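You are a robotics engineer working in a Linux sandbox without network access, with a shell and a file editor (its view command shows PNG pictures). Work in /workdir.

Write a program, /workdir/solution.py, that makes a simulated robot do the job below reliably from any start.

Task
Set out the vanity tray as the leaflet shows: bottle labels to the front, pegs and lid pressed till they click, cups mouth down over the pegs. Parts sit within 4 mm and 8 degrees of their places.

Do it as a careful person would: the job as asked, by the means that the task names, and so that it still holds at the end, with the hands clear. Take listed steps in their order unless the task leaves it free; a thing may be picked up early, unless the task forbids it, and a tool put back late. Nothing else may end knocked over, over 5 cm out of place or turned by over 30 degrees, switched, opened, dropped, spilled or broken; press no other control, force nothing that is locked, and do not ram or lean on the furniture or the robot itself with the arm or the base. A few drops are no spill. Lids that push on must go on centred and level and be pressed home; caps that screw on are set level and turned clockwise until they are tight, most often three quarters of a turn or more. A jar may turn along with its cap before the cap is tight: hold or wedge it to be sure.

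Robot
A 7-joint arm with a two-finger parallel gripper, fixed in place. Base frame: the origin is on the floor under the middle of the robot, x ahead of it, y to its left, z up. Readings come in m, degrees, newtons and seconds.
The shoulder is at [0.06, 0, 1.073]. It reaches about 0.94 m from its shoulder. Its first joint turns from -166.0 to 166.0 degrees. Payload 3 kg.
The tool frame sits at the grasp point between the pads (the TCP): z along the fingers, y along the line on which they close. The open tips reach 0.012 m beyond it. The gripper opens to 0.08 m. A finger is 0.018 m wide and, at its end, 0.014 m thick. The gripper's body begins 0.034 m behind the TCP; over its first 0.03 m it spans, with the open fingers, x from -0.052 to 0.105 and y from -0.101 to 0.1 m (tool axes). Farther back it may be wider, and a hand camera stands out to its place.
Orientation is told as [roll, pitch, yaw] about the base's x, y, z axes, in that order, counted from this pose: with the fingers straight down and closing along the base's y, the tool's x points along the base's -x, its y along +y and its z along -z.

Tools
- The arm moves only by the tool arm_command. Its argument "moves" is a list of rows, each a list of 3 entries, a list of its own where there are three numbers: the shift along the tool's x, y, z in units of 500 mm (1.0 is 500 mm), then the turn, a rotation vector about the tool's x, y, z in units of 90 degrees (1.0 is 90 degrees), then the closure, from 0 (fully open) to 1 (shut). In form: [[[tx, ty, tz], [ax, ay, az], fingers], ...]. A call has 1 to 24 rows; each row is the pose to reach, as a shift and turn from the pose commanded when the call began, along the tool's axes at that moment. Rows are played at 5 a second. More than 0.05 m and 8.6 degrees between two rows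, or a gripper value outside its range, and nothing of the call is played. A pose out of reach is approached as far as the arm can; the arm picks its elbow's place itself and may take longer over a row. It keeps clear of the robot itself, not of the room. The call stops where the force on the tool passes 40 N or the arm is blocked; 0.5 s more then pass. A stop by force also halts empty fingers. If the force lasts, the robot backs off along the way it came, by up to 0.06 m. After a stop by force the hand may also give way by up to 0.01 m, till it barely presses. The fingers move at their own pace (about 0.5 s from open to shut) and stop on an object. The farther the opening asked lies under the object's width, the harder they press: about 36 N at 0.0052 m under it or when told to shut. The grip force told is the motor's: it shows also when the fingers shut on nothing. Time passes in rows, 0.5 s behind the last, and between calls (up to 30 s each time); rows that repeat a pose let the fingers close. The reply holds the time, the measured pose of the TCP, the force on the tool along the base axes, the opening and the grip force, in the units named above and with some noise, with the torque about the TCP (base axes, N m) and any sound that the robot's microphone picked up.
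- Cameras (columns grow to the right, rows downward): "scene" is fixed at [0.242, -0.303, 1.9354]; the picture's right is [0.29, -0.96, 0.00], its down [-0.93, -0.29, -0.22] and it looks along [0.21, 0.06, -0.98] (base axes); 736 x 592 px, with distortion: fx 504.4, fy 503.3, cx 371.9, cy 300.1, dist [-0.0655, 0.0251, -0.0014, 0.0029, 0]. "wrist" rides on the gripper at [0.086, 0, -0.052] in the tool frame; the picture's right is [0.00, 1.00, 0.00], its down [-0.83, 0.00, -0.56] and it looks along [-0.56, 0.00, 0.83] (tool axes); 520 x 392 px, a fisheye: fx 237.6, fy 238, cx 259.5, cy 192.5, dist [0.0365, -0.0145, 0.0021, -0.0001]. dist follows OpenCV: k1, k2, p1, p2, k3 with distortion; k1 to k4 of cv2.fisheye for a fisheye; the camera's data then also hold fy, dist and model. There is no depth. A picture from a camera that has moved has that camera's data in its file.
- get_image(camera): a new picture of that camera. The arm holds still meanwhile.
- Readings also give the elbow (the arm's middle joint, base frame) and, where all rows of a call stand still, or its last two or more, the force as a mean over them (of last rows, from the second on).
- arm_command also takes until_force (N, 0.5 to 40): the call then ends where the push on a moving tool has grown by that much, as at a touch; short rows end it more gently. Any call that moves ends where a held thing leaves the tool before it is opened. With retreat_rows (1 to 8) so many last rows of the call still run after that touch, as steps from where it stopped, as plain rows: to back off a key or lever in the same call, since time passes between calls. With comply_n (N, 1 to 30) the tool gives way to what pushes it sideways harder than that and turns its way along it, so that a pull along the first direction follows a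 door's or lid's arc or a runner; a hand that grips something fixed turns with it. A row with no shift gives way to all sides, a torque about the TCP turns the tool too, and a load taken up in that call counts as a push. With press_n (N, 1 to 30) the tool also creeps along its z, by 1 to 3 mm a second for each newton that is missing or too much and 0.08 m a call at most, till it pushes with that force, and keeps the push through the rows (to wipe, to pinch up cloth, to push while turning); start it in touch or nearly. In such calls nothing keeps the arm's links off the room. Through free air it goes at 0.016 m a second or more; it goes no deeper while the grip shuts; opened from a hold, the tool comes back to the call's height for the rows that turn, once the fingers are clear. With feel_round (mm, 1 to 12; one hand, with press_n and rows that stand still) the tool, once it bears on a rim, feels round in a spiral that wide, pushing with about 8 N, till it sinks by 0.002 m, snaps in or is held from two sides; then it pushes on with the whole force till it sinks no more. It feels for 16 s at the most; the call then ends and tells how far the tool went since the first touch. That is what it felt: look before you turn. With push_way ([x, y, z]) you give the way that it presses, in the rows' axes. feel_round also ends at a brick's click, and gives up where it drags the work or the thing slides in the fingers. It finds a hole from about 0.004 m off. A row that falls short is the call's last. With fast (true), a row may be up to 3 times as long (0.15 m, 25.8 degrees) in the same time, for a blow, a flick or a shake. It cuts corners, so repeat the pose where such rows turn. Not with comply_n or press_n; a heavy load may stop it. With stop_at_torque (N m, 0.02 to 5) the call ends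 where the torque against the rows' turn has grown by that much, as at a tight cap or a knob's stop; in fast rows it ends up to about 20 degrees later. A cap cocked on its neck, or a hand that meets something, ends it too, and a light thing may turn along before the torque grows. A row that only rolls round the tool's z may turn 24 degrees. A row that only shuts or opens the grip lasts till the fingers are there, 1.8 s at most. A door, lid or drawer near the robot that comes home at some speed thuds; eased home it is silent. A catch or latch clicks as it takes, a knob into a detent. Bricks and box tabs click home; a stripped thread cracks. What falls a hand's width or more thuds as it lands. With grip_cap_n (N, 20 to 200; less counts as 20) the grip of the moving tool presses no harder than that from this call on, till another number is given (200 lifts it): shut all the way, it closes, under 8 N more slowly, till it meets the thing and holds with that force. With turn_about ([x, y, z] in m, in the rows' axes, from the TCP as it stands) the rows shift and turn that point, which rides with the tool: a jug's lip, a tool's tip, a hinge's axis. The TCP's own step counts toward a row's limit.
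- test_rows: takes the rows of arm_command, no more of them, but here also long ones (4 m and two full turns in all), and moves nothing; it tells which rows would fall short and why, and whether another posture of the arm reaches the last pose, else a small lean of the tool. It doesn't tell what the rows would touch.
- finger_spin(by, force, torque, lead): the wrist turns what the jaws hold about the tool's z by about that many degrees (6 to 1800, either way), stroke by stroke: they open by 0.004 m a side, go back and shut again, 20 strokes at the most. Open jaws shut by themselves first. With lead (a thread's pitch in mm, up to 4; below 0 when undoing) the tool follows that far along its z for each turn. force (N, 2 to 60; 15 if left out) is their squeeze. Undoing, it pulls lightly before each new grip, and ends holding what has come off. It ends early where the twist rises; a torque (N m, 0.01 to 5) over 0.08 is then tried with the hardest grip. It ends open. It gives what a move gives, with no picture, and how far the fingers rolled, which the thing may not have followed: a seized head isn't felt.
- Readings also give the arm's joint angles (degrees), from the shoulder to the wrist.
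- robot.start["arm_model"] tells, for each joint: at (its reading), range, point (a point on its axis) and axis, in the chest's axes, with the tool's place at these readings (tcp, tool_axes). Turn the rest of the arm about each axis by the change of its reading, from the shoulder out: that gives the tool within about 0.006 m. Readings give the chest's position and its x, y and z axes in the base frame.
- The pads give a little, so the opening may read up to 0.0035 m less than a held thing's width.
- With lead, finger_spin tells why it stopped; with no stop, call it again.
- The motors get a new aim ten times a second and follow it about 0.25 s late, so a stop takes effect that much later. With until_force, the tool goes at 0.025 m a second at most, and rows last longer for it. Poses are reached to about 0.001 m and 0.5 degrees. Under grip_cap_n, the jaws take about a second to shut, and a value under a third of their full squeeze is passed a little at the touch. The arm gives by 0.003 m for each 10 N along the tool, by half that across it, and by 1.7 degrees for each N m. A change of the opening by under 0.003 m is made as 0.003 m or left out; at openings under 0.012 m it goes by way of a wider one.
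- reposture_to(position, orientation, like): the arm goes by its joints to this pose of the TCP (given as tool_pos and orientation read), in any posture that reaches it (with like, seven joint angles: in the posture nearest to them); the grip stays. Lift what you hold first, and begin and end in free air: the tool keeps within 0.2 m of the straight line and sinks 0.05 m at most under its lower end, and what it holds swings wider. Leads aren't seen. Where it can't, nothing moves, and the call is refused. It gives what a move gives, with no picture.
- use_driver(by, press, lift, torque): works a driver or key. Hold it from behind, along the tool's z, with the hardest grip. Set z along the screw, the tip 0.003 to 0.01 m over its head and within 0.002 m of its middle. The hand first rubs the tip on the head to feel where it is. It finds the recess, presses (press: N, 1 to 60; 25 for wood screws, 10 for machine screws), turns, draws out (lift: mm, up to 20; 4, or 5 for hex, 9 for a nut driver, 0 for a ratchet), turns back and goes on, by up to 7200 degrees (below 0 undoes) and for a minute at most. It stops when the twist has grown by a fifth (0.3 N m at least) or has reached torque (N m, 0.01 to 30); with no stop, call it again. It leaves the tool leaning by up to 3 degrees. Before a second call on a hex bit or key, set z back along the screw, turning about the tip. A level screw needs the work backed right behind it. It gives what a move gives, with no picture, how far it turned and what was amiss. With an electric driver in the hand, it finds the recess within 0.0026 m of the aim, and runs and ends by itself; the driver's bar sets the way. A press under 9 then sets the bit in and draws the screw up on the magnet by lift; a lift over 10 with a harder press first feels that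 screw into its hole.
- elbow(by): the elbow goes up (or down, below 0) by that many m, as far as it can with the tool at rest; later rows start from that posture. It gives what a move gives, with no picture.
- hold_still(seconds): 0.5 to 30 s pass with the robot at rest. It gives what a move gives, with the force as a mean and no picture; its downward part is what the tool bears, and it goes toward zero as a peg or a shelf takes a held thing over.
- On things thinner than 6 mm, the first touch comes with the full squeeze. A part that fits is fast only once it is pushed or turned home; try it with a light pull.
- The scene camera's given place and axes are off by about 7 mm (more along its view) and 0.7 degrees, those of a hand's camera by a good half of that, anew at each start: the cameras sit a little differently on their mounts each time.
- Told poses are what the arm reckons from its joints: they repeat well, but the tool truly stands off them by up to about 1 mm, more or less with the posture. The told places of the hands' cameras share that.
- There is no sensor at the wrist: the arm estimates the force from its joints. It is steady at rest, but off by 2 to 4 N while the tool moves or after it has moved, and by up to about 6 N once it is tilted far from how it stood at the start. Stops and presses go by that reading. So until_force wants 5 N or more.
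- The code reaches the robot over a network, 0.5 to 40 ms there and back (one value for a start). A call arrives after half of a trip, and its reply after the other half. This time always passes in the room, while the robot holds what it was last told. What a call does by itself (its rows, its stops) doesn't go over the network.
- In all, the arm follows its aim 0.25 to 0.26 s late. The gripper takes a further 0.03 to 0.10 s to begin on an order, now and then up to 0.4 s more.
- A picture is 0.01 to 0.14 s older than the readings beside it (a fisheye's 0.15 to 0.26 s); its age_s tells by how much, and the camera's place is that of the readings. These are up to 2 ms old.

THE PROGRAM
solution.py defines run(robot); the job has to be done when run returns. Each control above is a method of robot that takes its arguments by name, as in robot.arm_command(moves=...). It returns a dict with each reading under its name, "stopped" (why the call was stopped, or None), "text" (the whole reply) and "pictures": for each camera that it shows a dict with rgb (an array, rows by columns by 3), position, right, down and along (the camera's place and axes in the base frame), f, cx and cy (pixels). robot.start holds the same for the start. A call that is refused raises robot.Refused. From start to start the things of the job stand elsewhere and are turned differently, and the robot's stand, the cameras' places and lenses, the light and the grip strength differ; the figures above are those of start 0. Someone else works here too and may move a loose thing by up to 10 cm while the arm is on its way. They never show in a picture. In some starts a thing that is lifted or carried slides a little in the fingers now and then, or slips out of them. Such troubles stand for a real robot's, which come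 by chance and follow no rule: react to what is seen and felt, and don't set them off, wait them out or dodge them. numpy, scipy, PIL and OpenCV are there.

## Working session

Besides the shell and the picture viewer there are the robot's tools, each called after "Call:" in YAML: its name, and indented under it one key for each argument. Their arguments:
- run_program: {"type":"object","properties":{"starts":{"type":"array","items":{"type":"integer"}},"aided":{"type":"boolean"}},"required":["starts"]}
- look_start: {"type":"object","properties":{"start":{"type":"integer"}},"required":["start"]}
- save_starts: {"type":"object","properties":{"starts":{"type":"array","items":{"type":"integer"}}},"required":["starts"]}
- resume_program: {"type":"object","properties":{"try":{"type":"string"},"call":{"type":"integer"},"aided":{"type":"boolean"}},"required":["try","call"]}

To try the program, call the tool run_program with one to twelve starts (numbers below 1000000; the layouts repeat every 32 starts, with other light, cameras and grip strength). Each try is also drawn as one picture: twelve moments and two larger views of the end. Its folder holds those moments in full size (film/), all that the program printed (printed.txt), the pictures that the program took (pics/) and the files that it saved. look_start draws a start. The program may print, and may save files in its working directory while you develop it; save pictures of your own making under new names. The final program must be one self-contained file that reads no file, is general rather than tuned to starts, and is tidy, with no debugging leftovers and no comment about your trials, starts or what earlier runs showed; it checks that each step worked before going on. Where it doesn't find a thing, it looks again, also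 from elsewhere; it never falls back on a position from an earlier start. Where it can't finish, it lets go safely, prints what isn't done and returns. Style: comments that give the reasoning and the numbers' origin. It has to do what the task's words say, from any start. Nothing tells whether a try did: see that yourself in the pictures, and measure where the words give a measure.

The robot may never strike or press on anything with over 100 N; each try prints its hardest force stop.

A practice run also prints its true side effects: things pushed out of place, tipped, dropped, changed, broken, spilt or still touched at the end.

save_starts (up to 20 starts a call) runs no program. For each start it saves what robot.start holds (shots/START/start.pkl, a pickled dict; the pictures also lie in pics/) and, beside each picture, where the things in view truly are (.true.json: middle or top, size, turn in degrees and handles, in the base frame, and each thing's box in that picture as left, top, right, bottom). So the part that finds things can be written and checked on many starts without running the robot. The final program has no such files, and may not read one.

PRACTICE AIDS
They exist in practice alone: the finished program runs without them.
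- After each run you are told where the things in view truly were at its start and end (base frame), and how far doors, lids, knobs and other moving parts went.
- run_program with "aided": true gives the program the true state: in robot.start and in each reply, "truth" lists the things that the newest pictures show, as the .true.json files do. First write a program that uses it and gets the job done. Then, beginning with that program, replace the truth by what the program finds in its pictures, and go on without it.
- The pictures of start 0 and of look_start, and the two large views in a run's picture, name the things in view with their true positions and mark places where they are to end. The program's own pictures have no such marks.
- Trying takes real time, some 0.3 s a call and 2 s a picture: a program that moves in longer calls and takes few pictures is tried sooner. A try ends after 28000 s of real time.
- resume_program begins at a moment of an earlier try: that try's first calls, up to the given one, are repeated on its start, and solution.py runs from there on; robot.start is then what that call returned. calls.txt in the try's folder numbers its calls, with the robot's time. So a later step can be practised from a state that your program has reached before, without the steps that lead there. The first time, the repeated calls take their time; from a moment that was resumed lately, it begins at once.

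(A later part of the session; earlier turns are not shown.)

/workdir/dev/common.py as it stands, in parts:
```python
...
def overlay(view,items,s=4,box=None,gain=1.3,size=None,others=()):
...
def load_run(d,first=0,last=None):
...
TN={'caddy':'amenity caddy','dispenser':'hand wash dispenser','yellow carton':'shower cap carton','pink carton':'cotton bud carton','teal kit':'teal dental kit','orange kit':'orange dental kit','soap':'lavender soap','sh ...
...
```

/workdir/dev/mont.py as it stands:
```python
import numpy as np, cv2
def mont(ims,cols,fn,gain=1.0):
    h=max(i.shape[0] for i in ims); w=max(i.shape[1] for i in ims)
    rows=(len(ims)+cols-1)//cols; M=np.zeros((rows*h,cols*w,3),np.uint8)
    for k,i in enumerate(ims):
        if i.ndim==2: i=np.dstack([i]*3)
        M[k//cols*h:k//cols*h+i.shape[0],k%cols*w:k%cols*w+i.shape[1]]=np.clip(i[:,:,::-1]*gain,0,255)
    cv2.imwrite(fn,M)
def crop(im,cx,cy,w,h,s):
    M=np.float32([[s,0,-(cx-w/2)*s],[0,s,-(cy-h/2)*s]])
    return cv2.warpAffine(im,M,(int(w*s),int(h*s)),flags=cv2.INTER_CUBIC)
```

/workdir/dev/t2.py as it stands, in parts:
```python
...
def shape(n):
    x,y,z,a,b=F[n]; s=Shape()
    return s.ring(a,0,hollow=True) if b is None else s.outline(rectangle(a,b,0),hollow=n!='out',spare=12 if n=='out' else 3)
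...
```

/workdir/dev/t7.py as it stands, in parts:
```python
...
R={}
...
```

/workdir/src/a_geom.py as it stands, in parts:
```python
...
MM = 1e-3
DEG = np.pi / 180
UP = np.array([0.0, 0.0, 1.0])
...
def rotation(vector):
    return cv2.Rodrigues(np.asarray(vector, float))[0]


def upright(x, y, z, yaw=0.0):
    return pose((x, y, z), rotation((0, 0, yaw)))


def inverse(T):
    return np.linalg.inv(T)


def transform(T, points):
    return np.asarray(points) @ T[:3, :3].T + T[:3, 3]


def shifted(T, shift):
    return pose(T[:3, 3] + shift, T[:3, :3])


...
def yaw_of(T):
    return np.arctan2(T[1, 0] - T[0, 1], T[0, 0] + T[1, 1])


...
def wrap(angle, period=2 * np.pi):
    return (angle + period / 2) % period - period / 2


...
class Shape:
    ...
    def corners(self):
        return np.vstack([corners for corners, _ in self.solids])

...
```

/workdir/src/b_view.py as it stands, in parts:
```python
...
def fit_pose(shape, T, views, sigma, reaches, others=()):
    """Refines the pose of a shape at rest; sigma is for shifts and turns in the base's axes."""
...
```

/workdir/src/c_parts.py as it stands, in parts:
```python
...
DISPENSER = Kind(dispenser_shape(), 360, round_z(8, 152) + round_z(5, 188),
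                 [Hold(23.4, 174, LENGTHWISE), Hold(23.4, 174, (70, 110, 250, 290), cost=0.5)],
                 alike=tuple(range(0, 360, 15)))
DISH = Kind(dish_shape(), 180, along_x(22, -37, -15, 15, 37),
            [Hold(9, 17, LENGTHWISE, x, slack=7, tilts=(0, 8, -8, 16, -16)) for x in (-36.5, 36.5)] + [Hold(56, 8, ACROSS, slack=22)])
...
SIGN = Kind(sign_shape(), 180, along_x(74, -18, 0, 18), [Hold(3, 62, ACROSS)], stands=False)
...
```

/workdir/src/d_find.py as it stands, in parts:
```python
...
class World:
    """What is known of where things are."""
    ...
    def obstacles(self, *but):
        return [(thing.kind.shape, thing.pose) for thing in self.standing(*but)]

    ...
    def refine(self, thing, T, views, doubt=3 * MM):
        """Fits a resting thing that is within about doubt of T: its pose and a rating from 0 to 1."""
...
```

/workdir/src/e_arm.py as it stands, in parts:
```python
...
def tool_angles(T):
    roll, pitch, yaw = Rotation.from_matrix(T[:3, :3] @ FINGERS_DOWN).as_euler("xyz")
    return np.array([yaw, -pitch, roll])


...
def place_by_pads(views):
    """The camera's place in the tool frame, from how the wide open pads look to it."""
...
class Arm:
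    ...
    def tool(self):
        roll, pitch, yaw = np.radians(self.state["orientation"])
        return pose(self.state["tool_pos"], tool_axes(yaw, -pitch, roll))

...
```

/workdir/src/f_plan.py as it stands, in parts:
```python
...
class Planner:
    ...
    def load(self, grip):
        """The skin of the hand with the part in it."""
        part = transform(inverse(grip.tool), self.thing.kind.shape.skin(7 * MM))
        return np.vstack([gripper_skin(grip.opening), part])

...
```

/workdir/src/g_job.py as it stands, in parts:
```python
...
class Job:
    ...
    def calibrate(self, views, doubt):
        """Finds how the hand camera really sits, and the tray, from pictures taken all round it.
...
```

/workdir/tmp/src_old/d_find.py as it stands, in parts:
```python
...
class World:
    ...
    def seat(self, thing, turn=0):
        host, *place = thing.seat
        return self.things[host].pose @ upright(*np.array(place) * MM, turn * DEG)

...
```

```bash
cd /workdir; ls runs | tail -12; cat dev/common.py dev/carry.py dev/t21.py dev/state.py; cat dev/slides.py dev/stats.py; cat runs/021_start32/notes.txt
```

```text
013_start1
014_start0
015_start1
016_start0
017_start0
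018_start32
019_start32
020_start32
021_start1
021_start32
021_start4
021_start5
import sys,glob,pickle,json,os,time
sys.path.insert(0,'/workdir/dev')
for f in sorted(glob.glob('/workdir/src/[a-y]_*.py')):
    exec(compile(open(f).read(),f,'exec'),globals())
from mont import *
_n=lambda:0
_nudged=nudged
def nudged(T,step,frame=None): return _nudged(T,np.asarray(step))
np.set_printoptions(precision=4,suppress=True,linewidth=170)
def overlay(view,items,s=4,box=None,gain=1.3,size=None,others=()):
    pts=[view.visible_edges(sh,T,others)[1] for sh,T in items]
    allp=np.vstack(pts)
    if box is None:
        if len(allp)==0: return np.zeros((10,10,3),np.uint8)
        lo,hi=allp.min(0)-8,allp.max(0)+8; c=(lo+hi)/2; w,h=hi-lo
        if size: s=size/max(w,h); w=h=max(w,h)
    else: c=np.array(box[:2]); w,h=box[2:]
    im=crop(np.clip(view.rgb*gain,0,255).astype(np.uint8),c[0],c[1],w,h,s)
    cols=[(255,0,0),(0,255,0),(0,80,255),(255,0,255),(255,255,0),(0,255,255)]
    for k,p in enumerate(pts):
        for u in (p-(c-[w/2,h/2]))*s: cv2.circle(im,(int(u[0]*16),int(u[1]*16)),16 if s>1.6 else 8,cols[k%6],-1,cv2.LINE_AA,4)
    return im
def ortho(view,T,xr,yr,z,s):
    X,Y=np.meshgrid(np.arange(xr[0],xr[1],1/s),np.arange(yr[1],yr[0],-1/s))
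    px,ok=view.project(transform(T,np.stack([X,Y,0*X+z],-1)*MM))
    return view.sample(px,view.rgb,cv2.INTER_CUBIC)*ok[...,None]
def fit_shape(builder,par,T,views,reaches=(5,4,3,2,2),fixed=(),psig=(4,4,0,0,0,5),others=()):
    keys=[k for k in par if k not in fixed]; par=dict(par)
    sig=np.concatenate([np.array(psig)*np.array([MM]*3+[DEG]*3),np.full(len(keys),3.0)])+1e-9
    for reach in reaches:
        sh=builder(**par); M=[]
        for v in views:
            eye=transform(inverse(T),v.eye); P,tn,ho=sh.edges(eye); k=~sh.hides(eye,P,-0.4*MM); k[k]=v.clear(transform(T,P[k]),others)
            _,px,nr,ho=v.visible_edges(sh,T,others); o,s=v.steps(px,nr,ho,reach); M.append((v,eye,k,nr,(px*nr).sum(1)+o,s))
        def res(z):
            d=z*sig; s2=builder(**{**par,**{k:par[k]+d[6+i] for i,k in enumerate(keys)}}); T2=nudged(T,d[:6],pose(T[:3,3]))
            return np.concatenate([(v.project(transform(T2,s2.edges(eye)[0][k]))[0]*nr).sum(1)-f for v,eye,k,nr,f,s in M])
        z=np.zeros(len(sig)); r=res(z); J=[]
        for e in np.eye(len(z)):
            try: J.append((res(2e-3*e)-r)/2e-3)
            except Exception: J.append((res(-2e-3*e)-r)/-2e-3)
        J=np.stack(J,1); w0=np.concatenate([m[5] for m in M])
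        for k in np.geomspace(reach*.6,0.5,6):
            w=w0/(1+((r+J@z)/k)**2)**2; H=J.T@(J*w[:,None])+np.eye(len(z)); z=-np.linalg.solve(H,J.T@(w*r))
        d=z*sig; T=nudged(T,d[:6],pose(T[:3,3]))
        for i,k in enumerate(keys): par[k]+=d[6+i]
    sd=np.sqrt(np.diag(np.linalg.inv(H)))*sig
    print('  pos',T[:3,3],round(yaw_of(T)/DEG,1),' '.join(f'{k}={par[k]:.1f}({sd[6+i]:.1f})' for i,k in enumerate(keys)),'support %.2f'%((w0*(abs(r+J@z)<.8)).mean()))
    return par,T
def load_run(d,first=0,last=None):
    L=pickle.load(open(d+'/log.pkl','rb')); views=[]
    fs=sorted(glob.glob(d+'/pics/*_wrist.png'),key=lambda f:int(os.path.basename(f).split('_')[0]))
    metas=[m for m in L['pics'] if m['camera']=='wrist']; fs=fs[len(fs)-len(metas):]
    for f,m in list(zip(fs,metas))[first:last]:
        p=json.load(open(f[:-4]+'.json')); p['rgb']=cv2.imread(f)[:,:,::-1].copy()
        if 'tool' in m: v=View(p,m['tool'],L['mount'],m['width'])
        else:
            told=pose(p['position'],Rotation.from_matrix(np.transpose([p['right'],p['down'],p['along']])).as_matrix())
            v=View(p,told@inverse(L['mount']),L['mount']@L['mount_error'],m['width'])
        v.meta=m; v.file=f; views.append(v)
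    return L,views
def truth_of(L):
    out=[]
    for tr in [L['start'].get('truth')]+[m['truth'] for m in L['pics']]:
        if not tr: continue
        if isinstance(tr,dict):
            lists=[tr['things']] if 'things' in tr else [x['things'] if isinstance(x,dict) else x for x in tr.values()]
        else: lists=[tr]
        for l in lists:
            for t in l:
                if 'centre' in t and not any(o['name']==t['name'] and np.linalg.norm(np.subtract(o['centre'],t['centre']))<0.005 for o in out): out.append(t)
    return out
SURVEYS={int(d.split('start')[1]):d for d in sorted(glob.glob('/workdir/runs/00[78]_start*'))}
TN={'caddy':'amenity caddy','dispenser':'hand wash dispenser','yellow carton':'shower cap carton','pink carton':'cotton bud carton','teal kit':'teal dental kit','orange kit':'orange dental kit','soap':'lavender soap','shampoo':'shampoo miniature','shower gel':'shower gel miniature','body lotion':'body lotion miniature','left cup':'rinse cup','right cup':'rinse cup','dish':'china soap dish','conditioner':'conditioner miniature','jar':'cotton pad jar','comb':'comb carton','sign':'welcome sign','left peg':'cup peg','right peg':'cup peg','lid':'wooden jar lid'}
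def truth_err(th,tr):
    c=transform(th.pose,(th.kind.shape.corners().min(0)+th.kind.shape.corners().max(0))/2)
    ts=[t for t in tr if t['name']==TN.get(th.name)]
    if not ts: return None
    t=min(ts,key=lambda t:np.linalg.norm(c-t['centre']))
    per=360 if th.kind is BOTTLE else th.kind.period
    return (c-t['centre'])*1000, (wrap(yaw_of(th.pose)/DEG-t['yaw'],per) if per else 0)
def judge(view,sh,T,size=380,others=(),gain=1.3):
    P,px,nr,ho=view.visible_edges(sh,T,others); o,s=view.steps(px,nr,ho,2)
    if not len(px): return np.zeros((size,size,3),np.uint8)
    lo,hi=px.min(0)-8,px.max(0)+8; c=(lo+hi)/2; w=max(hi-lo); k=size/w
    g=view.rgb*gain if gain else 255*(view.rgb/255)**0.55
    im=crop(np.clip(g,0,255).astype(np.uint8),c[0],c[1],w,w,k)
    for u,oo,ss in zip((px-(c-w/2))*k,o,s): cv2.circle(im,(int(u[0]*16),int(u[1]*16)),20,(0,255,0) if ss>0.5 and abs(oo)<0.8 else (255,255,0) if ss>0.5 else (255,0,0),-1,cv2.LINE_AA,4)
    return im
def fit_groups(builder,par,groups,reaches=(4,3,2,2),fixed=()):
    """groups: [ [(view, T_world)], psig, others(list per view) ]; each group's poses move together in the part's own frame"""
    keys=[k for k in par if k not in fixed]; par=dict(par); G=len(groups)
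    sig=np.concatenate([np.array(g[1])*np.array([MM]*3+[DEG]*3) for g in groups]+[np.full(len(keys),2.0)])+1e-9
    D=[np.eye(4) for g in groups]
    for reach in reaches:
        sh=builder(**par); M=[]
        for gi,g in enumerate(groups):
            for v,T0,others in g[0]:
                T=T0@D[gi]; eye=transform(inverse(T),v.eye); P,tn,ho=sh.edges(eye); k=~sh.hides(eye,P,-0.4*MM); k[k]=v.clear(transform(T,P[k]),others)
                _,px,nr,ho=v.visible_edges(sh,T,others); o,s=v.steps(px,nr,ho,reach); M.append((gi,T,v,eye,k,nr,(px*nr).sum(1)+o,s))
        def res(z):
            d=z*sig; s2=builder(**{**par,**{k:par[k]+d[6*G+i] for i,k in enumerate(keys)}})
            return np.concatenate([(v.project(transform(T@pose(d[6*gi:6*gi+3],rotation(d[6*gi+3:6*gi+6])),s2.edges(eye)[0][k]))[0]*nr).sum(1)-f for gi,T,v,eye,k,nr,f,s in M])
        z=np.zeros(len(sig)); r=res(z); J=[]
        for e in np.eye(len(z)):
            try: J.append((res(2e-3*e)-r)/2e-3)
            except Exception: J.append((res(-2e-3*e)-r)/-2e-3)
        J=np.stack(J,1); w0=np.concatenate([m[-1] for m in M])
        for k in np.geomspace(reach*.6,0.5,6):
            w=w0/(1+((r+J@z)/k)**2)**2; H=J.T@(J*w[:,None])+np.eye(len(z)); z=-np.linalg.solve(H,J.T@(w*r))
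        d=z*sig
        for gi in range(G): D[gi]=D[gi]@pose(d[6*gi:6*gi+3],rotation(d[6*gi+3:6*gi+6]))
        for i,k in enumerate(keys): par[k]+=d[6*G+i]
    sd=np.sqrt(np.diag(np.linalg.inv(H)))*sig
    print('  ',' '.join(f'{k}={par[k]:.1f}({sd[6*G+i]:.1f})' for i,k in enumerate(keys)),'support %.2f'%((w0*(abs(r+J@z)<.8)).mean()), [ (x[:3,3]*1000).round(1).tolist() for x in D])
    return par,D
def groups_of(V,n,W):
    """hover view; closed+gauge views (same pose in the hand); later views of it seated"""
    idx=[i for i,v in enumerate(V) if v.meta['holding']==n]
    oth=lambda v:[(W[k].kind.shape,p) for k,p in v.meta['poses'].items() if k!=n and p is not None]
    hv=V[idx[0]-1]; held=V[idx[0]+1].meta['held']; yaw=3 if W[n].kind.period else 0
    G=[([(hv,V[idx[0]].meta['poses'][n],oth(hv))],(2,2,.2,0,0,yaw)),([(V[i],V[i].tool@held,oth(V[i])) for i in idx[:2]],(2,2,.3,.2,.2,yaw))]
    T=V[min(idx[-1]+2,len(V)-1)].meta['poses'][n]
    later=[v for v in V[idx[-1]+1:] if np.linalg.norm(v.eye-T[:3,3])<0.24 and len(v.visible_edges(W[n].kind.shape,T,oth(v))[0])>30]
    later=later[:1]+later[1::max(1,len(later)//6)]
    return G+[([(v,T,oth(v)) for v in later],(2,2,.5,0.2,0.2,yaw))]
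# offline replay of carries: list of dicts with the views, recalibrated
class A: pass
def recal(d):
    L,V=load_run(d); j=Job.__new__(Job); j.arm=A(); j.arm.mount=L['mount'].copy(); j.world=World(); j.world.tray.pose=L['tray']
    j.calibrate(V[:6],5*MM); j.arm.mount[:3,3]=place_by_pads(V[:6]); j.calibrate(V[:6],0)
    for v in V: v.camera=v.tool@j.arm.mount
    return L,V,j.world
def carries(V):
    out=[]
    for i,v in enumerate(V[:-3]):
        n=v.meta['holding']
        if n and V[i-1].meta['holding']!=n and V[i+1].meta['holding']==n==V[i+2].meta['holding']:
            k=i
            while V[k].meta['holding']==n: k+=1
            out.append(dict(name=n,hover=V[i-2:i] if np.linalg.norm(V[i-2].tool[:2,3]-V[i-1].tool[:2,3])<0.006 else V[i-1:i],closed=v,gauge=V[i+1:i+3],after=V[k],all=V[i+1:k]))
    return out
def set_world(W,v,carried=None):
    for k,p in v.meta['poses'].items(): W.things[k].pose=p
    W.carried=carried and W.things[carried]
def terr(th,T,v):
    c=th.kind.shape.corners(); mid=transform(T,(c.min(0)+c.max(0))/2)
    ts=[t for t in v.meta['truth'] if t['name']==TN.get(th.name) or (th.name=='tray' and 'tray' in t['name'])]
    if not ts: return np.full(3,np.nan)
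    t=min(ts,key=lambda t:np.linalg.norm(mid-t['centre'])); return (mid-t['centre'])*1000
def axes_of(v): return rotation(tool_angles(v.tool)[0]*UP)@np.diag([-1.,1,1])
exec(open('/workdir/dev/common.py').read()); exec(open('/workdir/dev/carry.py').read())
np.set_printoptions(precision=1,suppress=True)
note=lambda *a:None
import collections; R=collections.defaultdict(list)
for d in sys.argv[1:]:
    L,V,W=recal(d); seen=set()
    for c in carries(V):
        th=W.things[c['name']]; kind=th.kind; cl=c['closed']; g=c['gauge']
        if kind is SIGN or th.name in seen: continue
        set_world(W,cl); host=W.things[th.seat[0]]
        if np.linalg.norm(transform(g[1].tool@g[1].meta['held'],np.zeros(3))[:2]-W.seats(th)[0].pose[:2,3])>0.006: continue
        seen.add(th.name)
        T,_=W.refine(th,th.pose,c['hover']); grip=min(grips_of(kind),key=lambda gr:np.abs(gr.tool@cl.meta['held']-np.eye(4)).sum())
        miss=inverse(cl.tool)@T@grip.tool
        load=Load(th,grip,stepped([miss[0,3],0,miss[2,3],0,miss[0,2],0])@inverse(grip.tool),cl.meta['width'],None,None); W.carried=th
        poses=[load.pose]
        s=cl.tool@load.as_seen(); T,fit=fit_pose(kind.shape,s,[cl],[MM,MM,.3*MM,.3*DEG,.3*DEG,.2*DEG],(5,3,2,2),W.obstacles())
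        load.pose=inverse(cl.tool)@T@inverse(s)@cl.tool@load.pose; poses.append(load.pose)
        set_world(W,g[0],th.name)
        f=fit_edges(kind.shape,lambda st:[(v,v.camera,v.tool@load.as_seen(st)) for v in g],np.array([.7,.3,.3,.3,.5,.3])*np.repeat([MM,DEG],3),(3,2,2),W.obstacles())
        load.pose=stepped(f.step)@load.pose; poses.append(load.pose)
        for v in g: v.own.append((kind.shape,v.tool@load.pose))
        H,r=W.refine(host,host.pose,g,3*MM); Ht,_=W.refine(W.tray,W.tray.pose,g,1.5*MM)
        ax=axes_of(g[1]); et=terr(W.tray,Ht,g[1]); eh=terr(host,H,g[1])
        # the tray's error at the seat, not at its middle
        es=[(terr(th,g[1].tool@p,g[1])-eh)@ax for p in poses]
        R[th.name if kind in (CARTON,KIT,COMB) else kind].append((th.name,[e[0] for e in es],es[2][1],es[2][2],((eh-et)@ax)[0],f.support,lean_of(g[1].tool@load.pose)/DEG))
for k,rows in R.items():
    print(rows[0][0].ljust(13),'x hover/closed/gauge',*[np.array([r[1][i] for r in rows]) for i in range(3)],'y',np.array([r[2] for r in rows]),'host',np.array([r[4] for r in rows]) if rows[0][4] else '', 's%.2f'%min(r[5] for r in rows))
def world_at(run,name):
    S=pickle.load(open(run+'/log.pkl','rb'))['states'][name]; W=World(); W.counter=S['counter']; W.extent=Delaunay(S['extent'])
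    for k,(p,h,s,l) in S['things'].items():
        t=W.things[k]; t.pose,t.host,t.seated,t.label=p,h and W.things[h],s,l
    return W,Chain(S['start'])
def explain(ch,W,th,top=8):
    P=Planner(ch,W,th)
    print('take',np.sort(P.taking)[:4].round(1),'seat',np.sort(P.seating.min(1))[:4].round(1))
    rows=[]
    for g in P.grips:
        for s in P.seats[:4]:
            T=(s@g.tool)[None]; m=P.terrain.margin(carried(T,gripper_skin(g.opening)))[0]; j,ok=ch.solve(T)
            w=P.terrain.headroom(ch.wrist_points(j),8)[0]
            if m: rows.append((g.cost,g.hold.width,(tool_angles(T[0])[:2]/DEG).round().tolist(),'off %.0f'%(g.tool[0,3]*1000+g.tool[1,3]*1000),'margin',m,'ok',ok[0],'wrist %.0f'%(w*1000),(j[0]/DEG).round().tolist()))
    for r in sorted(rows,key=lambda r:r[0])[:top]: print(*r)
    return P
# per carry: how the true centre moved in the tool frame since the picture after closing (mm), true tilt, and my belief's error
exec(open('/workdir/dev/common.py').read())
np.set_printoptions(precision=0,suppress=True)
W=make_things(); lim=float(os.environ.get('LIM',2))
for d in sys.argv[1:]:
    L=pickle.load(open(d+'/log.pkl','rb')); P=L['pics']; first=None
    for i,m in enumerate(P):
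        n=m['holding']
        if not n: first=None; continue
        c=W[n].kind.shape.corners(); mid=(c.min(0)+c.max(0))/2
        ts=[t for t in m['truth'] or [] if t['name']==TN[n]]
        if not ts: continue
        bel=transform(m['tool']@m['held'],mid); t=min(ts,key=lambda t:np.linalg.norm(bel-t['centre']))
        loc=transform(inverse(m['tool']),np.array(t['centre']))
        yw=t['yaw']-yaw_of(m['tool']@pose(axes=FINGERS_DOWN))/DEG
        if first is None: first=loc; y0=yw; last=loc; continue
        if np.linalg.norm(loc-last)*1000>lim or t['tilt']>2: print(d[5:],n,m['call'],'moved',(loc-first)*1000,'tilt',t['tilt'],'dyaw %.0f'%wrap(yw-y0,360),'hand tilt %.0f'%(tool_angles(m['tool'])[1]/DEG))
        last=loc
# ratings by part over runs
import sys,re,collections
D=collections.defaultdict(lambda:collections.defaultdict(list))
for d in sys.argv[1:]:
    cur=None
    for l in open(d+'/notes.txt'):
        m=re.match(r'(\w[\w ]*?) (seat|ASIDE) cost',l)
        if m: cur=m[1]+('' if m[2]=='seat' else '*'); first=True; continue
        m=re.match(r'  (hover|alike|host|after|gauge) ([\d.]+)',l)
        if m and cur: D[cur][m[1]].append(float(m[2]))
        m=re.match(r'  lowered .*\[ *\S+ +\S+ +(\S+) *\] of ([\d.]+)',l)
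        if m and cur and float(m[2]): D[cur]['tries'].append(first); first=False
for k,v in D.items():
    if k.endswith('*'): continue
    print(k.ljust(14),' '.join('%s %d-%d'%(a,100*min(b),100*max(b)) if a!='tries' else 'tries %d/%d'%(len(b),sum(b)) for a,b in v.items()))
calibrated 0.974 [9.  1.8 6. ]
calibrated 0.954 False
left peg seat cost 0.1 w 16 [-150.   -0.] call 36
  hover 0.41 [-0.8  0.6 -0. ] -0.0
  closed w15.0 f30.8 s0.73 n34 [-1.7 -0.7  0.3] [ 0.1 -0.1 -0. ]
  gauge 0.77 [-0.3  0. ] [-0.2] best 0.81 [-0.7  0.1  0.3] [-0.7 -0.2 -0. ] 51
  host 0.89 [-0.1  0.3  0.3]
  lowered [0.3 0.2] [-0.3  0.7 -4.7] of 6.0 [1.6, -0.4, 2.5] 55
   HEARD snap call 56
  pressed True [-1.6  2.3  1.2] [3.8, -2.6, 2.7]
  after 0.64 rival 0.00 [ 1.4 -0.5 -0.1] 1.6
right peg seat cost 0.8 w 16 [135.  -8.] call 59
  hover 0.62 [-0.  1. -0.] -0.0
  closed w15.0 f30.8 s0.75 n28 [-1.   0.6  0.1] [-0.1 -0.1 -0. ]
  gauge 0.71 [-0.2  0. ] [-0.1] best 0.71 [-0.2 -0.1  0. ] [-0.  -0.1 -0. ] 72
  host 0.91 [ 1.1 -1.   0.1]
  lowered [ 0.1 -0.4] [ 0.  -0.5 -4.6] of 6.0 [0.6, 0.7, 1.1] 75
   HEARD snap call 76
  pressed True [-1.1 -0.7  3.1] [-0.9, 0.6, 1.5]
  after 0.44 rival 0.00 [-0.2  0.9 -0. ] 1.6
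left cup seat cost 0.8 w 59 [15. 16.] call 79
  hover 0.54 [ 0.8  0.1 -0.2] 0.0
  closed w55.2 f2.1 s0.49 n116 [ 0.3 -2.1  0.4] [ 0.  0. -0.]
  gauge 0.75 [ 0.3 -0.6] [-0.6] SLID 0.84 [-0.2  0.1 -1. ] [ 0.1  0.5 -0. ] 97
  host 0.82 [-0.6 -0.1  0.1]
  lowered [0.  0.4] [-0.5 -0.1  1.2] of 10.0 [-0.5, -0.8, 3.0] 100
  after 0.72 rival 0.31 [0.8 0.8 0.1] 0.0
right cup seat cost 0.0 w 59 [ 0. -0.] call 103
  hover 0.64 [-0.3 -0.6 -0.1] 0.0
   STOPPED stopped in row 2: the held thing left the tool; the commanded pose is  call 111
  closed w54.3 f2.1 s0.70 n92 [-0.4 -1.2  0.4] [ 0.4  0.1 -0. ]
  gauge 0.63 [ 0.2 -0.2] [0.] SLID 0.91 [ 1.4  0.4 -1.5] [ 0.1 -1.1 -0.2] 120
  host 0.85 [-0.4 -0.9 -0. ]
  lowered [0.2 0.1] [-0.2  1.   1.7] of 10.0 [-0.2, -0.3, 1.7] 122
  after 0.56 rival 0.40 [ 1.2 -0.4  0.1] 0.0
jar seat cost 2.7 w 48 [-165.  -32.] call 125
  hover 0.50 [-1.1  2.3 -0.2] 0.0
  closed w47.1 f31.2 s0.81 n94 [ 0.  -0.4  0. ] [0. 0. 0.]
  gauge 0.72 [-0.1  0. ] [-0.1] best 0.73 [-0.2 -0.1  0. ] [-0.1 -0.  -0. ] 140
  host 0.75 [0.3 2.2 0.2]
  lowered [0.2 0.2] [ 0.3  0.2 -7.3] of 10.0 [0.4, -1.0, -0.1] 143
  gauge 0.75 [ 0. -0.] [0.] best 0.76 [-0.1 -0.2  0. ] [-0.3  0.1 -0.1] 148
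  host 0.72 [-0.5 -0.4 -0.1]
  lowered [-0.1 -0.4] [ 0.1 -0.2  0.6] of 10.0 [-0.8, -1.2, 6.3] 153
  after 0.47 rival 0.13 [-0.   0.2 -0.1] 0.0
lid seat cost 0.0 w 16 [165.  -0.] call 156
  hover 0.64 [-0.1  0.7  0. ] 0.0
  closed w14.7 f30.7 s0.71 n47 [0.2 0.7 0.1] [-0.  0.  0.]
  gauge 0.71 [-0.  -0.1] [-0.] best 0.79 [ 0.8  0.  -1.1] [-0.  -3.2 -0. ] 170
  host 0.21 [ 0.7 -0.6  0. ]
  lowered [-0.1  0.1] [-0.3 -0.5  0.4] of 6.0 [-0.6, 0.1, 0.2] 174
   HEARD snap call 175
  pressed True [-1.2 -0.5  3. ] [-0.2, -0.3, 0.2]
  after 0.53 rival 0.30 [ 0.7 -0.5 -0.1] 0.0
caddy seat cost 1.8 w 58 [  0. -24.] call 178
  hover 0.72 [ 0.9 -0.5  0.5] -0.2
  alike 0.44 180
  closed w57.9 f30.7 s0.85 n205 [0.1 0.  0.1] [ 0.1  0.2 -0.1]
  gauge 0.75 [-0.  -0.1] [-0.] best 0.75 [-0.   0.  -0.1] [-0.1 -0.   0.1] 192
  host 0.74 [ 0.9 -1.9 -0.1]
  lowered [-0.3 -0.1] [ 0.3 -0.1  0.3] of 10.0 [-0.7, -0.3, -0.6] 195
  after 0.57 rival 0.27 [ 0.2 -0.2  0.4] 0.0
yellow carton seat cost 0.3 w 16 [180.  -8.] call 198
  hover 0.92 [-0.2  0.9 -0.1] -0.5
  closed w15.3 f20.6 s0.92 n89 [0.6 1.3 0. ] [-0.1 -0.3  0. ]
  gauge 0.89 [ 0.2 -0. ] [0.4] best 0.94 [-0.2  0.1  1.6] [ 0.   0.9 -0.1] 212
  host 0.54 [ 0.  -0.5 -0. ]
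  lowered [-0.2 -0. ] [ -0.9  -0.  -56. ] of 57.0 [0.5, -0.1, 0.3] 215
  gauge 0.92 [0.1 0.1] [0.5] best 0.93 [-0.4  0.1  1.5] [-0.5  0.5 -0.1] 220
  host 0.53 [ 0.1 -0.2  0.1]
  lowered [-0.2  0.6] [ -0.5   0.7 -56. ] of 57.0 [-0.7, 0.3, 2.0] 225
  lowered [0.6 0.4] [ -0.2   0.2 -56. ] of 57.0 [0.7, -0.3, 1.5] 231
  lowered [-0.6 -0. ] [ -1.2  -0.8 -55.3] of 57.0 [0.0, 0.8, -0.9] 237
  lowered [-0.   0.3] [ -0.5  -0.6 -56.1] of 57.0 [-0.5, -0.8, 2.7] 242
  lowered [0.  0.2] [ -0.3   0.1 -56.1] of 57.0 [-0.5, -0.4, 1.7] 248
  lowered [0.  0.4] [ -0.1   0.2 -55.9] of 57.0 [0.6, -0.3, 1.7] 252
  lowered [0.3 0.3] [ -0.2  -0.4 -55.6] of 57.0 [0.1, -0.1, 1.0] 259
  gauge 0.93 [-0.3 -0.1] [0.5] best 0.93 [-0.6  0.   1.2] [-0.2  0.3 -0. ] 264
  host 0.52 [-0.1 -0.1  0.1]
  lowered [ 0.5 -0. ] [  0.2   0.1 -55.9] of 57.0 [-0.6, 0.3, 2.0] 269
  lowered [ 0.3 -0.5] [  0.4   0.4 -55.8] of 57.0 [-1.1, -0.2, 2.5] 275
  lowered [1. 0.] [  0.8   0.  -55.7] of 57.0 [-0.7, -0.3, 2.0] 281
  lowered [0.3 0.6] [  0.3  -0.5 -54.7] of 57.0 [-0.8, 0.5, 0.4] 287
  lowered [ 0.1 -0.2] [ 0.4 -0.2  1.5] of 57.0 [-1.9, -0.8, 4.3] 293
  after 0.96 rival 0.00 [-0.5  2.3  0.1] 0.5
pink carton seat cost 1.2 w 16 [  0. -16.] call 296
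  hover 0.90 [ 0.6 -2.3  0. ] 0.2
  closed w15.3 f19.7 s0.94 n89 [ 0.2 -1.1 -0.1] [0.  0.1 0. ]
  gauge 0.84 [-0.1  0.1] [0.2] best 0.86 [-0.2 -0.   0.3] [0.  0.8 0.2] 311
  host 0.27 [-0.4  1.5  0.1]
  lowered [ 0.6 -0.4] [0.1 0.5 1.5] of 57.0 [-0.1, -1.0, 3.4] 317
  after 0.84 rival 0.00 [-0.   0.9 -0.1] 0.0
orange kit seat cost 0.0 w 17 [ 0. -0.] call 320
  hover 0.86 [-0.5 -0.   0. ] 0.3
  closed w16.5 f18.0 s0.95 n61 [ 0.7 -0.2  0.1] [ 0.   0.2 -0. ]
  gauge 0.92 [-0.3  0.1] [0.2] best 0.94 [-0.9  0.1  0.4] [-0.   0.4  0.1] 333
  host 0.11 [ 0.3  1.5 -0. ]
  lowered [ 0.8 -0.2] [-0.1  0.7  0.3] of 57.0 [1.0, -1.1, 0.7] 338
  after 0.64 rival 0.00 [ 0.1  0.1 -0. ] 0.5
comb seat cost 4.3 w 13 [180. -16.] call 341
  hover 0.66 [-0.9 -0.2 -0. ] 0.4
  closed w12.6 f17.0 s0.00 n0 [0. 0. 0.] [0. 0. 0.]
  gauge 0.59 [-0.3 -0. ] [0.] SLID 0.91 [-1.3  0.1  1.2] [-0.1 -1.8  0.1] 355
  host 0.39 [-0.4 -3.9 -0. ]
  lowered [0.  0.3] [ -0.3   0.3 -54.5] of 57.0 [0.3, -1.4, 2.1] 358
  gauge 0.79 [0.3 0.1] [-0.2] SLID 0.88 [ 0.5 -0.1 -0.2] [-0.2 -1.3 -0.1] 363
  host 0.46 [ 0.5 -1.  -0. ]
  lowered [0.2 0.5] [ -0.2   0.7 -55.3] of 57.0 [-0.2, -1.9, 1.6] 368
  lowered [0.2 0.1] [  0.1   0.6 -55.1] of 57.0 [0.4, -1.6, 2.3] 373
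  lowered [0.1 0. ] [  0.2  -0.2 -55.2] of 57.0 [0.8, -0.7, 0.4] 378
  lowered [ 0.1 -0.6] [ -0.3  -0.6 -55.1] of 57.0 [0.7, -1.1, 2.1] 384
  lowered [0.4 0.2] [  0.1   0.3 -55.1] of 57.0 [0.2, -1.3, 1.2] 390
  lowered [-0.1 -0.5] [  0.2  -0.1 -54.8] of 57.0 [0.5, -1.6, 0.8] 396
  lowered [-0.5  0.7] [ -0.5   0.3 -54.9] of 57.0 [1.5, 0.0, 1.3] 402
  gauge 0.73 [0.  0.1] [-0.1] SLID 0.88 [ 0.3  0.  -0.4] [-0.2 -1.4 -0.1] 407
  host 0.41 [-0.3  0.5  0. ]
  lowered [-0.6 -0.2] [ -0.6  -0.  -55.4] of 57.0 [1.7, -1.8, 1.7] 412
  lowered [-0.1 -0.3] [ -0.5  -0.5 -55.1] of 57.0 [0.6, -0.5, 0.9] 418
  lowered [ 0.1 -0.3] [  0.2  -0.3 -55. ] of 57.0 [0.8, 0.8, 2.5] 422
  lowered [-0.1  0.3] [ -0.4   0.  -55. ] of 57.0 [-0.8, 0.1, 0.6] 428
  lowered [-0.   0.1] [0.3 0.1 1.8] of 57.0 [0.1, -1.1, 3.0] 432
  after 0.00 rival 0.00 [-0.  -0.2 -0. ] 0.8
  after 0.00 rival 0.00 [-0.5 -0.1 -0. ] 1.3
  after 0.40 rival 0.00 [-0.5  0.9  0. ] 0.5
teal kit seat cost 0.0 w 17 [ 0. -0.] call 440
  hover 0.90 [ 0.7 -1.  -0. ] -0.9
  closed w16.5 f18.4 s0.98 n56 [ 1.1 -0.   0.1] [-0.   0.3  0. ]
  gauge 0.92 [-0.1  0. ] [0.4] best 0.92 [-0.1 -0.1  0.1] [-0.1  0.4 -0.1] 453
  host 0.44 [-0.5  1.9 -0. ]
  lowered [-0.1 -0. ] [-0.2 -0.2  0.7] of 57.0 [-1.2, 0.5, 3.9] 457
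  after 0.68 rival 0.00 [-0.1  0.7 -0. ] 0.6
dispenser seat cost 0.3 w 23.4 [-90.  -0.] call 460
  hover 0.41 [-0.4 -0.3  0. ] 1.5
  alike 0.44 146
  closed w23.7 f30.7 s0.63 n178 [1.2 0.2 0.1] [ 0.4 -0.1 -0. ]
  gauge 0.58 [-0.1 -0.1] [-0.1] best 0.58 [-0.3 -0.3  0.1] [-0.2  0.   1.5] 475
  host 0.85 [-0.9  2.6  0.1]
  lowered [0.3 0. ] [-0.3  0.4 -0.4] of 10.0 [1.4, 0.2, -3.5] 479
  after 0.27 rival 0.16 [-0.5  0.2  0.1] 0.9
dish seat cost 0.6 w 9 [-90.   8.] call 482
  hover 0.63 [-1.4 -0.4  0.2] -0.3
  closed w9.3 f31.2 s0.49 n58 [-2.   0.8  0.2] [-0.1 -0.1 -0. ]
  gauge 0.81 [ 0.1 -0.2] [1.] best 0.87 [ 0.7  0.3 -1.5] [0.4 7.7 0.2] 497
  host 0.90 [ 0.5 -1.5 -0.1]
  lowered [0.1 0.1] [-1.  -0.  -0.3] of 10.0 [0.9, -0.8, -0.2] 500
  after 0.46 rival 0.32 [ 0.4 -0.3  0. ] 0.1
soap seat cost 5.9 w 54 [-90.  24.] call 503
  hover 0.14 [-0.2 -0.8  0. ] 0.9
   relocate soap 0.65 [ 15.2 -50.2  -0.1]
soap seat cost 5.2 w 54 [90. 16.] call 516
  hover 0.38 [1.2 0.9 0.2] -1.3
  closed w53.1 f30.7 s0.35 n65 [ 0.5  0.5 -0.3] [-0.  -0.1  0. ]
  gauge 0.64 [1.1 0.2] [0.7] best 0.64 [ 1.1 -0.3  0.2] [-0.   0.7  0. ] 530
  host 0.68 [-1.9  0.8  0.9]
  lowered [ 0.  -0.1] [ 0.5 -0.3 -2. ] of 8.0 [1.6, -0.9, -2.0] 533
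  after 0.32 rival 0.24 [0.8 1.2 0.1] 0.5
shampoo seat cost 0.7 w 20 [105.  -0.] call 536
  hover 0.68 [ 0.9 -0.6  0.1] 0.0
  closed w19.8 f31.5 s0.77 n67 [0.6 0.4 0.2] [-0.1  0.2  0. ]
  gauge 0.80 [ 0.  -0.2] [0.3] SLID 0.97 [ 2.7 -0.3 -1.2] [ 0.  -1.3  0. ] 549
  label -2
  host 0.92 [ 0.3 -0.2  0.1]
  lowered [-0.   0.2] [-0.2  0.1 -1.4] of 10.0 [0.1, -0.5, -1.5] 553
  after 0.59 rival 0.00 [-0.3 -0.1  0. ] 0.0
conditioner seat cost 2.5 w 20 [90. -0.] call 556
  hover 0.70 [ 0.9 -0.   0.1] 0.0
conditioner seat cost 2.5 w 20 [90. -0.] call 561
  hover 0.76 [-1.1  0.5  0. ] 0.0
conditioner seat cost 2.5 w 20 [90. -0.] call 566
  hover 0.77 [ 0.9 -1.6  0.1] 0.0
conditioner seat cost 2.8 w 20 [90. -8.] call 572
  hover 0.51 [-2.2  0.8  0.1] 0.0
  closed w20.1 f31.4 s0.55 n66 [-0.5 -0.3  0.1] [ 0.  -0.1  0. ]
  gauge 0.93 [-0.2 -0.4] [0.4] best 0.96 [ 1.9 -0.2 -1.2] [-0.3 -0.9 -0. ] 587
  label 2
  host 0.93 [-0.   0.6 -0. ]
  lowered [0.  0.2] [-0.5  0.   0.2] of 10.0 [1.4, 0.2, 0.0] 590
  after 0.82 rival 0.00 [ 0.4 -0.2  0.1] 0.0
shower gel seat cost 2.5 w 20 [90. -0.] call 593
  hover 0.45 [ 0.1  1.1 -0. ] 0.0
  closed w19.8 f30.4 s0.77 n66 [-0.6  1.   0.2] [-0.2 -0.   0. ]
  gauge 0.66 [-0.1 -0.1] [0.3] best 0.67 [-0.2  0.  -0.1] [-0.3  0.4  0. ] 606
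  label -4
  host 0.82 [ 0.1 -0.4  0.1]
  lowered [-0.2 -0. ] [-0.6 -0.1  0.3] of 10.0 [1.1, 1.4, -0.4] 609
  after 0.55 rival 0.00 [ 0.2 -0.  -0. ] 0.0
body lotion seat cost 2.5 w 20 [90. -0.] call 612
  hover 0.71 [-0.4 -2.   0.1] 0.0
  closed w20.1 f31.1 s0.96 n68 [-0.3 -0.2  0.2] [0.2 0.1 0. ]
  gauge 0.85 [ 0.  -0.2] [0.3] best 0.85 [ 0.   0.1 -0.2] [-0.   0.3 -0. ] 626
  label 8
  host 0.82 [-0.2 -0.1  0.1]
  lowered [0.3 0.1] [-0.5  0.2  0.2] of 10.0 [0.8, -0.1, 1.9] 631
  after 0.65 rival 0.00 [ 0.2 -0.4  0.1] 0.0
sign seat cost 1.5 w 3 [180.  24.] call 634
  holder 0.65 [-1.  -0.9  0.2]
  hover 0.51 [-1.  -0.2  0.2] -0.2
  closed w2.4 f31.6 s0.61 n52 [ 0.   0.3 -0. ] [0.2 0.  0. ]
  felt -1.014210800703505
  host 0.65 [-0.   0.8  0.2]
  lowered [ 0.1 -0.1] [-0.1  0.8  0.5] of 10.0 [-0.9, 1.2, 3.3] 657
  after 0.84 rival 0.18 [ 0.8 -0.3 -0.4] 2.5
```

```bash
cd /workdir; cat > tmp/q.py <<'E'
exec(open('/workdir/dev/common.py').read())
L=pickle.load(open('runs/021_start32/log.pkl','rb'))
seen={}
for m in L['pics']:
    for t in m['truth'] or []:
        seen.setdefault(t['name'],t)
for k,t in seen.items(): print({a:b for a,b in t.items() if a not in('box',)})
print(L['counter'])
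E
python3 tmp/q.py
```

```text
{'name': 'hand wash dispenser', 'centre': [0.822, -0.07, 0.835], 'size': [0.058, 0.066, 0.191], 'yaw': 38.0, 'tilt': 0, 'foot_top_z': [0.74, 0.931]}
{'name': 'amenity caddy', 'centre': [0.399, 0.023, 0.771], 'size': [0.1, 0.058, 0.062], 'yaw': 1.0, 'tilt': 0, 'foot_top_z': [0.74, 0.802]}
{'name': 'shower cap carton', 'centre': [0.369, 0.271, 0.79], 'size': [0.04, 0.016, 0.1], 'yaw': -90.0, 'tilt': 0, 'foot_top_z': [0.74, 0.84]}
{'name': 'cotton bud carton', 'centre': [0.351, -0.246, 0.79], 'size': [0.04, 0.016, 0.1], 'yaw': 107.0, 'tilt': 0, 'foot_top_z': [0.74, 0.84]}
{'name': 'teal dental kit', 'centre': [0.62, 0.16, 0.84], 'size': [0.026, 0.017, 0.19], 'yaw': 0.0, 'tilt': 0, 'foot_top_z': [0.745, 0.935]}
{'name': 'comb carton', 'centre': [0.58, 0.16, 0.82], 'size': [0.026, 0.013, 0.15], 'yaw': 0.0, 'tilt': 0, 'foot_top_z': [0.745, 0.895]}
{'name': 'orange dental kit', 'centre': [0.546, 0.16, 0.84], 'size': [0.026, 0.017, 0.19], 'yaw': 0.0, 'tilt': 0, 'foot_top_z': [0.745, 0.935]}
{'name': 'welcome sign', 'centre': [0.383, 0.159, 0.785], 'size': [0.06, 0.003, 0.08], 'yaw': 0.0, 'tilt': 2, 'foot_top_z': [0.745, 0.825]}
{'name': 'rinse cup', 'centre': [0.461, -0.554, 0.782], 'size': [0.07, 0.07, 0.085], 'yaw': 105.0, 'tilt': 0, 'foot_top_z': [0.74, 0.825]}
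{'name': 'shampoo miniature', 'centre': [0.414, -0.238, 0.781], 'size': [0.028, 0.028, 0.083], 'yaw': -107.0, 'tilt': 0, 'foot_top_z': [0.74, 0.823]}
{'name': 'conditioner miniature', 'centre': [0.308, -0.427, 0.781], 'size': [0.028, 0.028, 0.083], 'yaw': 100.0, 'tilt': 0, 'foot_top_z': [0.74, 0.823]}
{'name': 'shower gel miniature', 'centre': [0.427, -0.67, 0.781], 'size': [0.028, 0.028, 0.083], 'yaw': 20.0, 'tilt': 0, 'foot_top_z': [0.74, 0.823]}
{'name': 'body lotion miniature', 'centre': [0.403, -0.399, 0.781], 'size': [0.028, 0.028, 0.083], 'yaw': -169.0, 'tilt': 0, 'foot_top_z': [0.74, 0.823]}
{'name': 'china soap dish', 'centre': [0.56, 0.312, 0.751], 'size': [0.082, 0.056, 0.022], 'yaw': -91.0, 'tilt': 0, 'foot_top_z': [0.74, 0.762]}
{'name': 'lavender soap', 'centre': [0.324, -0.078, 0.75], 'size': [0.054, 0.034, 0.02], 'yaw': 82.0, 'tilt': 0, 'foot_top_z': [0.74, 0.76]}
0.7391518492032711
```

```bash
cd /workdir; cat > dev/carry.py <<'E'
# offline replay of carries: list of dicts with the views, recalibrated
class A: pass
def recal(d):
    L,V=load_run(d); j=Job.__new__(Job); j.arm=A(); j.arm.mount=L['mount'].copy(); j.world=World(); j.world.tray.pose=L['tray']
    j.calibrate(V[:6],5*MM); j.arm.mount[:3,3]=place_by_pads(V[:6])+globals().get('DM',0); j.calibrate(V[:6],0)
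    for v in V: v.camera=v.tool@j.arm.mount
    j.world.true_tray=true_tray(L,j.world)
    return L,V,j.world
def true_tray(L,W):
    a,b=[],[]
    for th in W.things.values():
        if th.seat and th.seat[0]=='tray' and th.kind is not SIGN:
            p=np.array([th.seat[1],th.seat[2],0])*MM; q=transform(W.tray.pose,p)
            ts=[t for m in L['pics'][-60:] for t in m['truth'] or [] if t['name']==TN[th.name] and np.linalg.norm(q[:2]-t['centre'][:2])<0.004 and t['foot_top_z'][0]<0.752]
            if ts and th.kind is not DISPENSER: a.append(p[:2]); b.append(np.array(ts[-1]['centre'][:2]))
    if len(a)<3: return W.tray.pose
    a,b=np.array(a),np.array(b); za=(a-a.mean(0))@[1,1j]; zb=(b-b.mean(0))@[1,1j]; yaw=np.angle((zb*za.conj()).sum())
    return upright(*(b.mean(0)-rotation(yaw*UP)[:2,:2]@a.mean(0)),0.74,yaw)
def carries(V):
    out=[]
    for i,v in enumerate(V[:-3]):
        n=v.meta['holding']
        if n and V[i-1].meta['holding']!=n and V[i+1].meta['holding']==n==V[i+2].meta['holding']:
            k=i
            while k<len(V)-1 and V[k].meta['holding']==n: k+=1
            out.append(dict(name=n,hover=V[i-2:i] if np.linalg.norm(V[i-2].tool[:2,3]-V[i-1].tool[:2,3])<0.006 else V[i-1:i],closed=v,gauge=V[i+1:i+3],after=V[k],all=V[i+1:k]))
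    return out
def set_world(W,v,carried=None):
    for k,p in v.meta['poses'].items(): W.things[k].pose=None if p is None else (shifted(p,(W.counter-v.meta['poses']['tray'][2,3])*UP))
    W.carried=carried and W.things[carried]
def terr(th,T,v,W=None,at=None):
    c=th.kind.shape.corners(); m=(c.min(0)+c.max(0))/2; mid=transform(T,m)
    if th.name=='tray': return (transform(T,at)-transform(W.true_tray,at))*1000
    ts=[t for t in v.meta['truth'] if t['name']==TN.get(th.name)]
    if not ts: return np.full(3,np.nan)
    t=min(ts,key=lambda t:np.linalg.norm(mid-t['centre']))
    if at is not None: return (transform(T,at)-(np.array(t['centre'])+rotation((yaw_of(T)+wrap(t['yaw']*DEG-yaw_of(T),np.pi)*0.0)*UP)@(np.array(at)-m)))*1000
    return (mid-t['centre'])*1000
def axes_of(v): return rotation(tool_angles(v.tool)[0]*UP)@np.diag([-1.,1,1])
E
cat > dev/t22.py <<'E'
# where does the in-hand bias come from? closed view fitted with x and z both free, against the hover estimate
exec(open('/workdir/dev/common.py').read()); exec(open('/workdir/dev/carry.py').read())
np.set_printoptions(precision=1,suppress=True)
note=lambda *a:None
import collections; R=collections.defaultdict(list)
for d in sys.argv[1:]:
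    L,V,W=recal(d); seen=set(); print(d,'counter',round(W.counter*1000,1),'mount',W and (inverse(V[0].tool)@V[0].camera)[:3,3]*1000)
    for c in carries(V):
        th=W.things[c['name']]; kind=th.kind; cl=c['closed']
        if kind is SIGN or th.name in seen: continue
        seen.add(th.name); set_world(W,cl); ax=axes_of(cl)
        T0,_=W.refine(th,th.pose,c['hover'])
        Th,fh=fit_pose(kind.shape,T0,c['hover'],[2*MM,2*MM,2*MM,0,0,DEG],(3,2,2),W.obstacles(th))
        # centre between the pads
        if kind is not DISH: T0c=shifted(T0,-ax[:,1]*((T0[:3,3]-cl.tool[:3,3])@ax[:,1]))
        else: T0c=T0
        Tc,fc=fit_pose(kind.shape,T0c,[cl],[2*MM,2*MM,2*MM,0,0,DEG],(5,3,2,2),W.obstacles(th))
        e0=terr(th,T0,c['hover'][-1])@ax; eh=terr(th,Th,c['hover'][-1])@ax; ec=terr(th,Tc,cl)@ax
        R[kind].append((th.name,e0[0],eh[0],(Th[2,3]-T0[2,3])*1000,ec[0],(Tc[2,3]-T0[2,3])*1000,fc.support))
for k,rows in R.items():
    a=np.array([r[1:] for r in rows]); print(rows[0][0].ljust(14),len(a),'hover x | free x, dz | closed x, dz, s',np.nanmean(a,0),'sd',np.nanstd(a,0))
E
time python3 dev/t22.py runs/021_*
```

```text
runs/021_start1 counter 739.6 mount [ 85.8   1.3 -49.7]
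runs/021_start32 counter 738.6 mount [ 83.6   0.6 -50.1]
runs/021_start4 counter 739.2 mount [ 79.   -4.  -48.2]
runs/021_start5 counter 739.5 mount [ 88.5  -2.5 -55.3]
left peg       8 hover x | free x, dz | closed x, dz, s [ nan  nan -0.5  nan  0.8  0.7] sd [nan nan 0.7 nan 0.5 0.1]
left cup       8 hover x | free x, dz | closed x, dz, s [ 0.6  0.4 -0.3 -2.3 -1.   0.5] sd [0.5 0.5 0.5 1.4 1.2 0.2]
jar            4 hover x | free x, dz | closed x, dz, s [-0.8 -0.5  0.  -2.1  0.8  0.7] sd [0.  0.  0.2 0.  0.4 0. ]
lid            4 hover x | free x, dz | closed x, dz, s [nan nan 0.2 nan 0.4 0.6] sd [nan nan 0.4 nan 0.4 0.1]
caddy          4 hover x | free x, dz | closed x, dz, s [-0.7 -0.7  0.1 -1.1  0.6  0.7] sd [0.5 0.5 0.4 0.4 0.5 0.1]
yellow carton  8 hover x | free x, dz | closed x, dz, s [-0.9 -1.1 -0.3 -2.7  0.2  0.8] sd [0.7 0.8 0.4 0.6 0.4 0.1]
orange kit     8 hover x | free x, dz | closed x, dz, s [-0.7 -0.9 -0.5 -2.5  0.2  0.9] sd [0.4 0.4 0.6 0.6 0.2 0.1]
comb           4 hover x | free x, dz | closed x, dz, s [-1.  -0.8  0.2 -1.7  0.3  0.5] sd [0.3 0.4 0.2 0.8 0.3 0.5]
dispenser      4 hover x | free x, dz | closed x, dz, s [-0.4 -0.2  0.2 -0.4  1.2  0.6] sd [0.5 0.6 0.4 0.7 0.5 0.1]
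dish           4 hover x | free x, dz | closed x, dz, s [-0.5 -0.2  0.4 -3.6 -1.9  0.7] sd [0.7 0.5 0.5 2.2 1.4 0.2]
soap           4 hover x | free x, dz | closed x, dz, s [-0.1  0.2  0.5 -0.2  0.1  0.6] sd [0.4 0.3 0.4 0.4 0.8 0.1]
shampoo        16 hover x | free x, dz | closed x, dz, s [-1.  -1.  -0.  -1.4  0.5  0.8] sd [0.4 0.4 0.4 0.5 0.7 0.1]/workdir/dev/t22.py:21: RuntimeWarning: Mean of empty slice
  a=np.array([r[1:] for r in rows]); print(rows[0][0].ljust(14),len(a),'hover x | free x, dz | closed x, dz, s',np.nanmean(a,0),'sd',np.nanstd(a,0))
numpy/lib/_nanfunctions_impl.py:2015: RuntimeWarning: Degrees of freedom <= 0 for slice.
  var = nanvar(a, axis=axis, dtype=dtype, out=out, ddof=ddof,

real	0m14.144s
user	0m12.821s
sys	0m1.410s
```

```bash
cd /workdir; cat > tmp/q.py <<'E'
exec(open('/workdir/dev/common.py').read()); exec(open('/workdir/dev/carry.py').read())
note=lambda *a:None
L,V,W=recal('runs/021_start32'); ims=[]
for c in carries(V):
    th=W.things[c['name']]; kind=th.kind; cl=c['closed']
    if th.name not in ('yellow carton','orange kit','dish'): continue
    set_world(W,cl); ax=axes_of(cl)
    T0,_=W.refine(th,th.pose,c['hover'])
    if kind is not DISH: T0=shifted(T0,-ax[:,1]*((T0[:3,3]-cl.tool[:3,3])@ax[:,1]))
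    ims.append(overlay(cl,[(kind.shape,T0)],size=640,others=W.obstacles(th),gain=1.1))
cv2.imwrite('tmp/o.png',np.hstack([cv2.resize(i,(640,640)) for i in ims])[:,:,::-1])
E
python3 tmp/q.py
```

```text
(no output)
```

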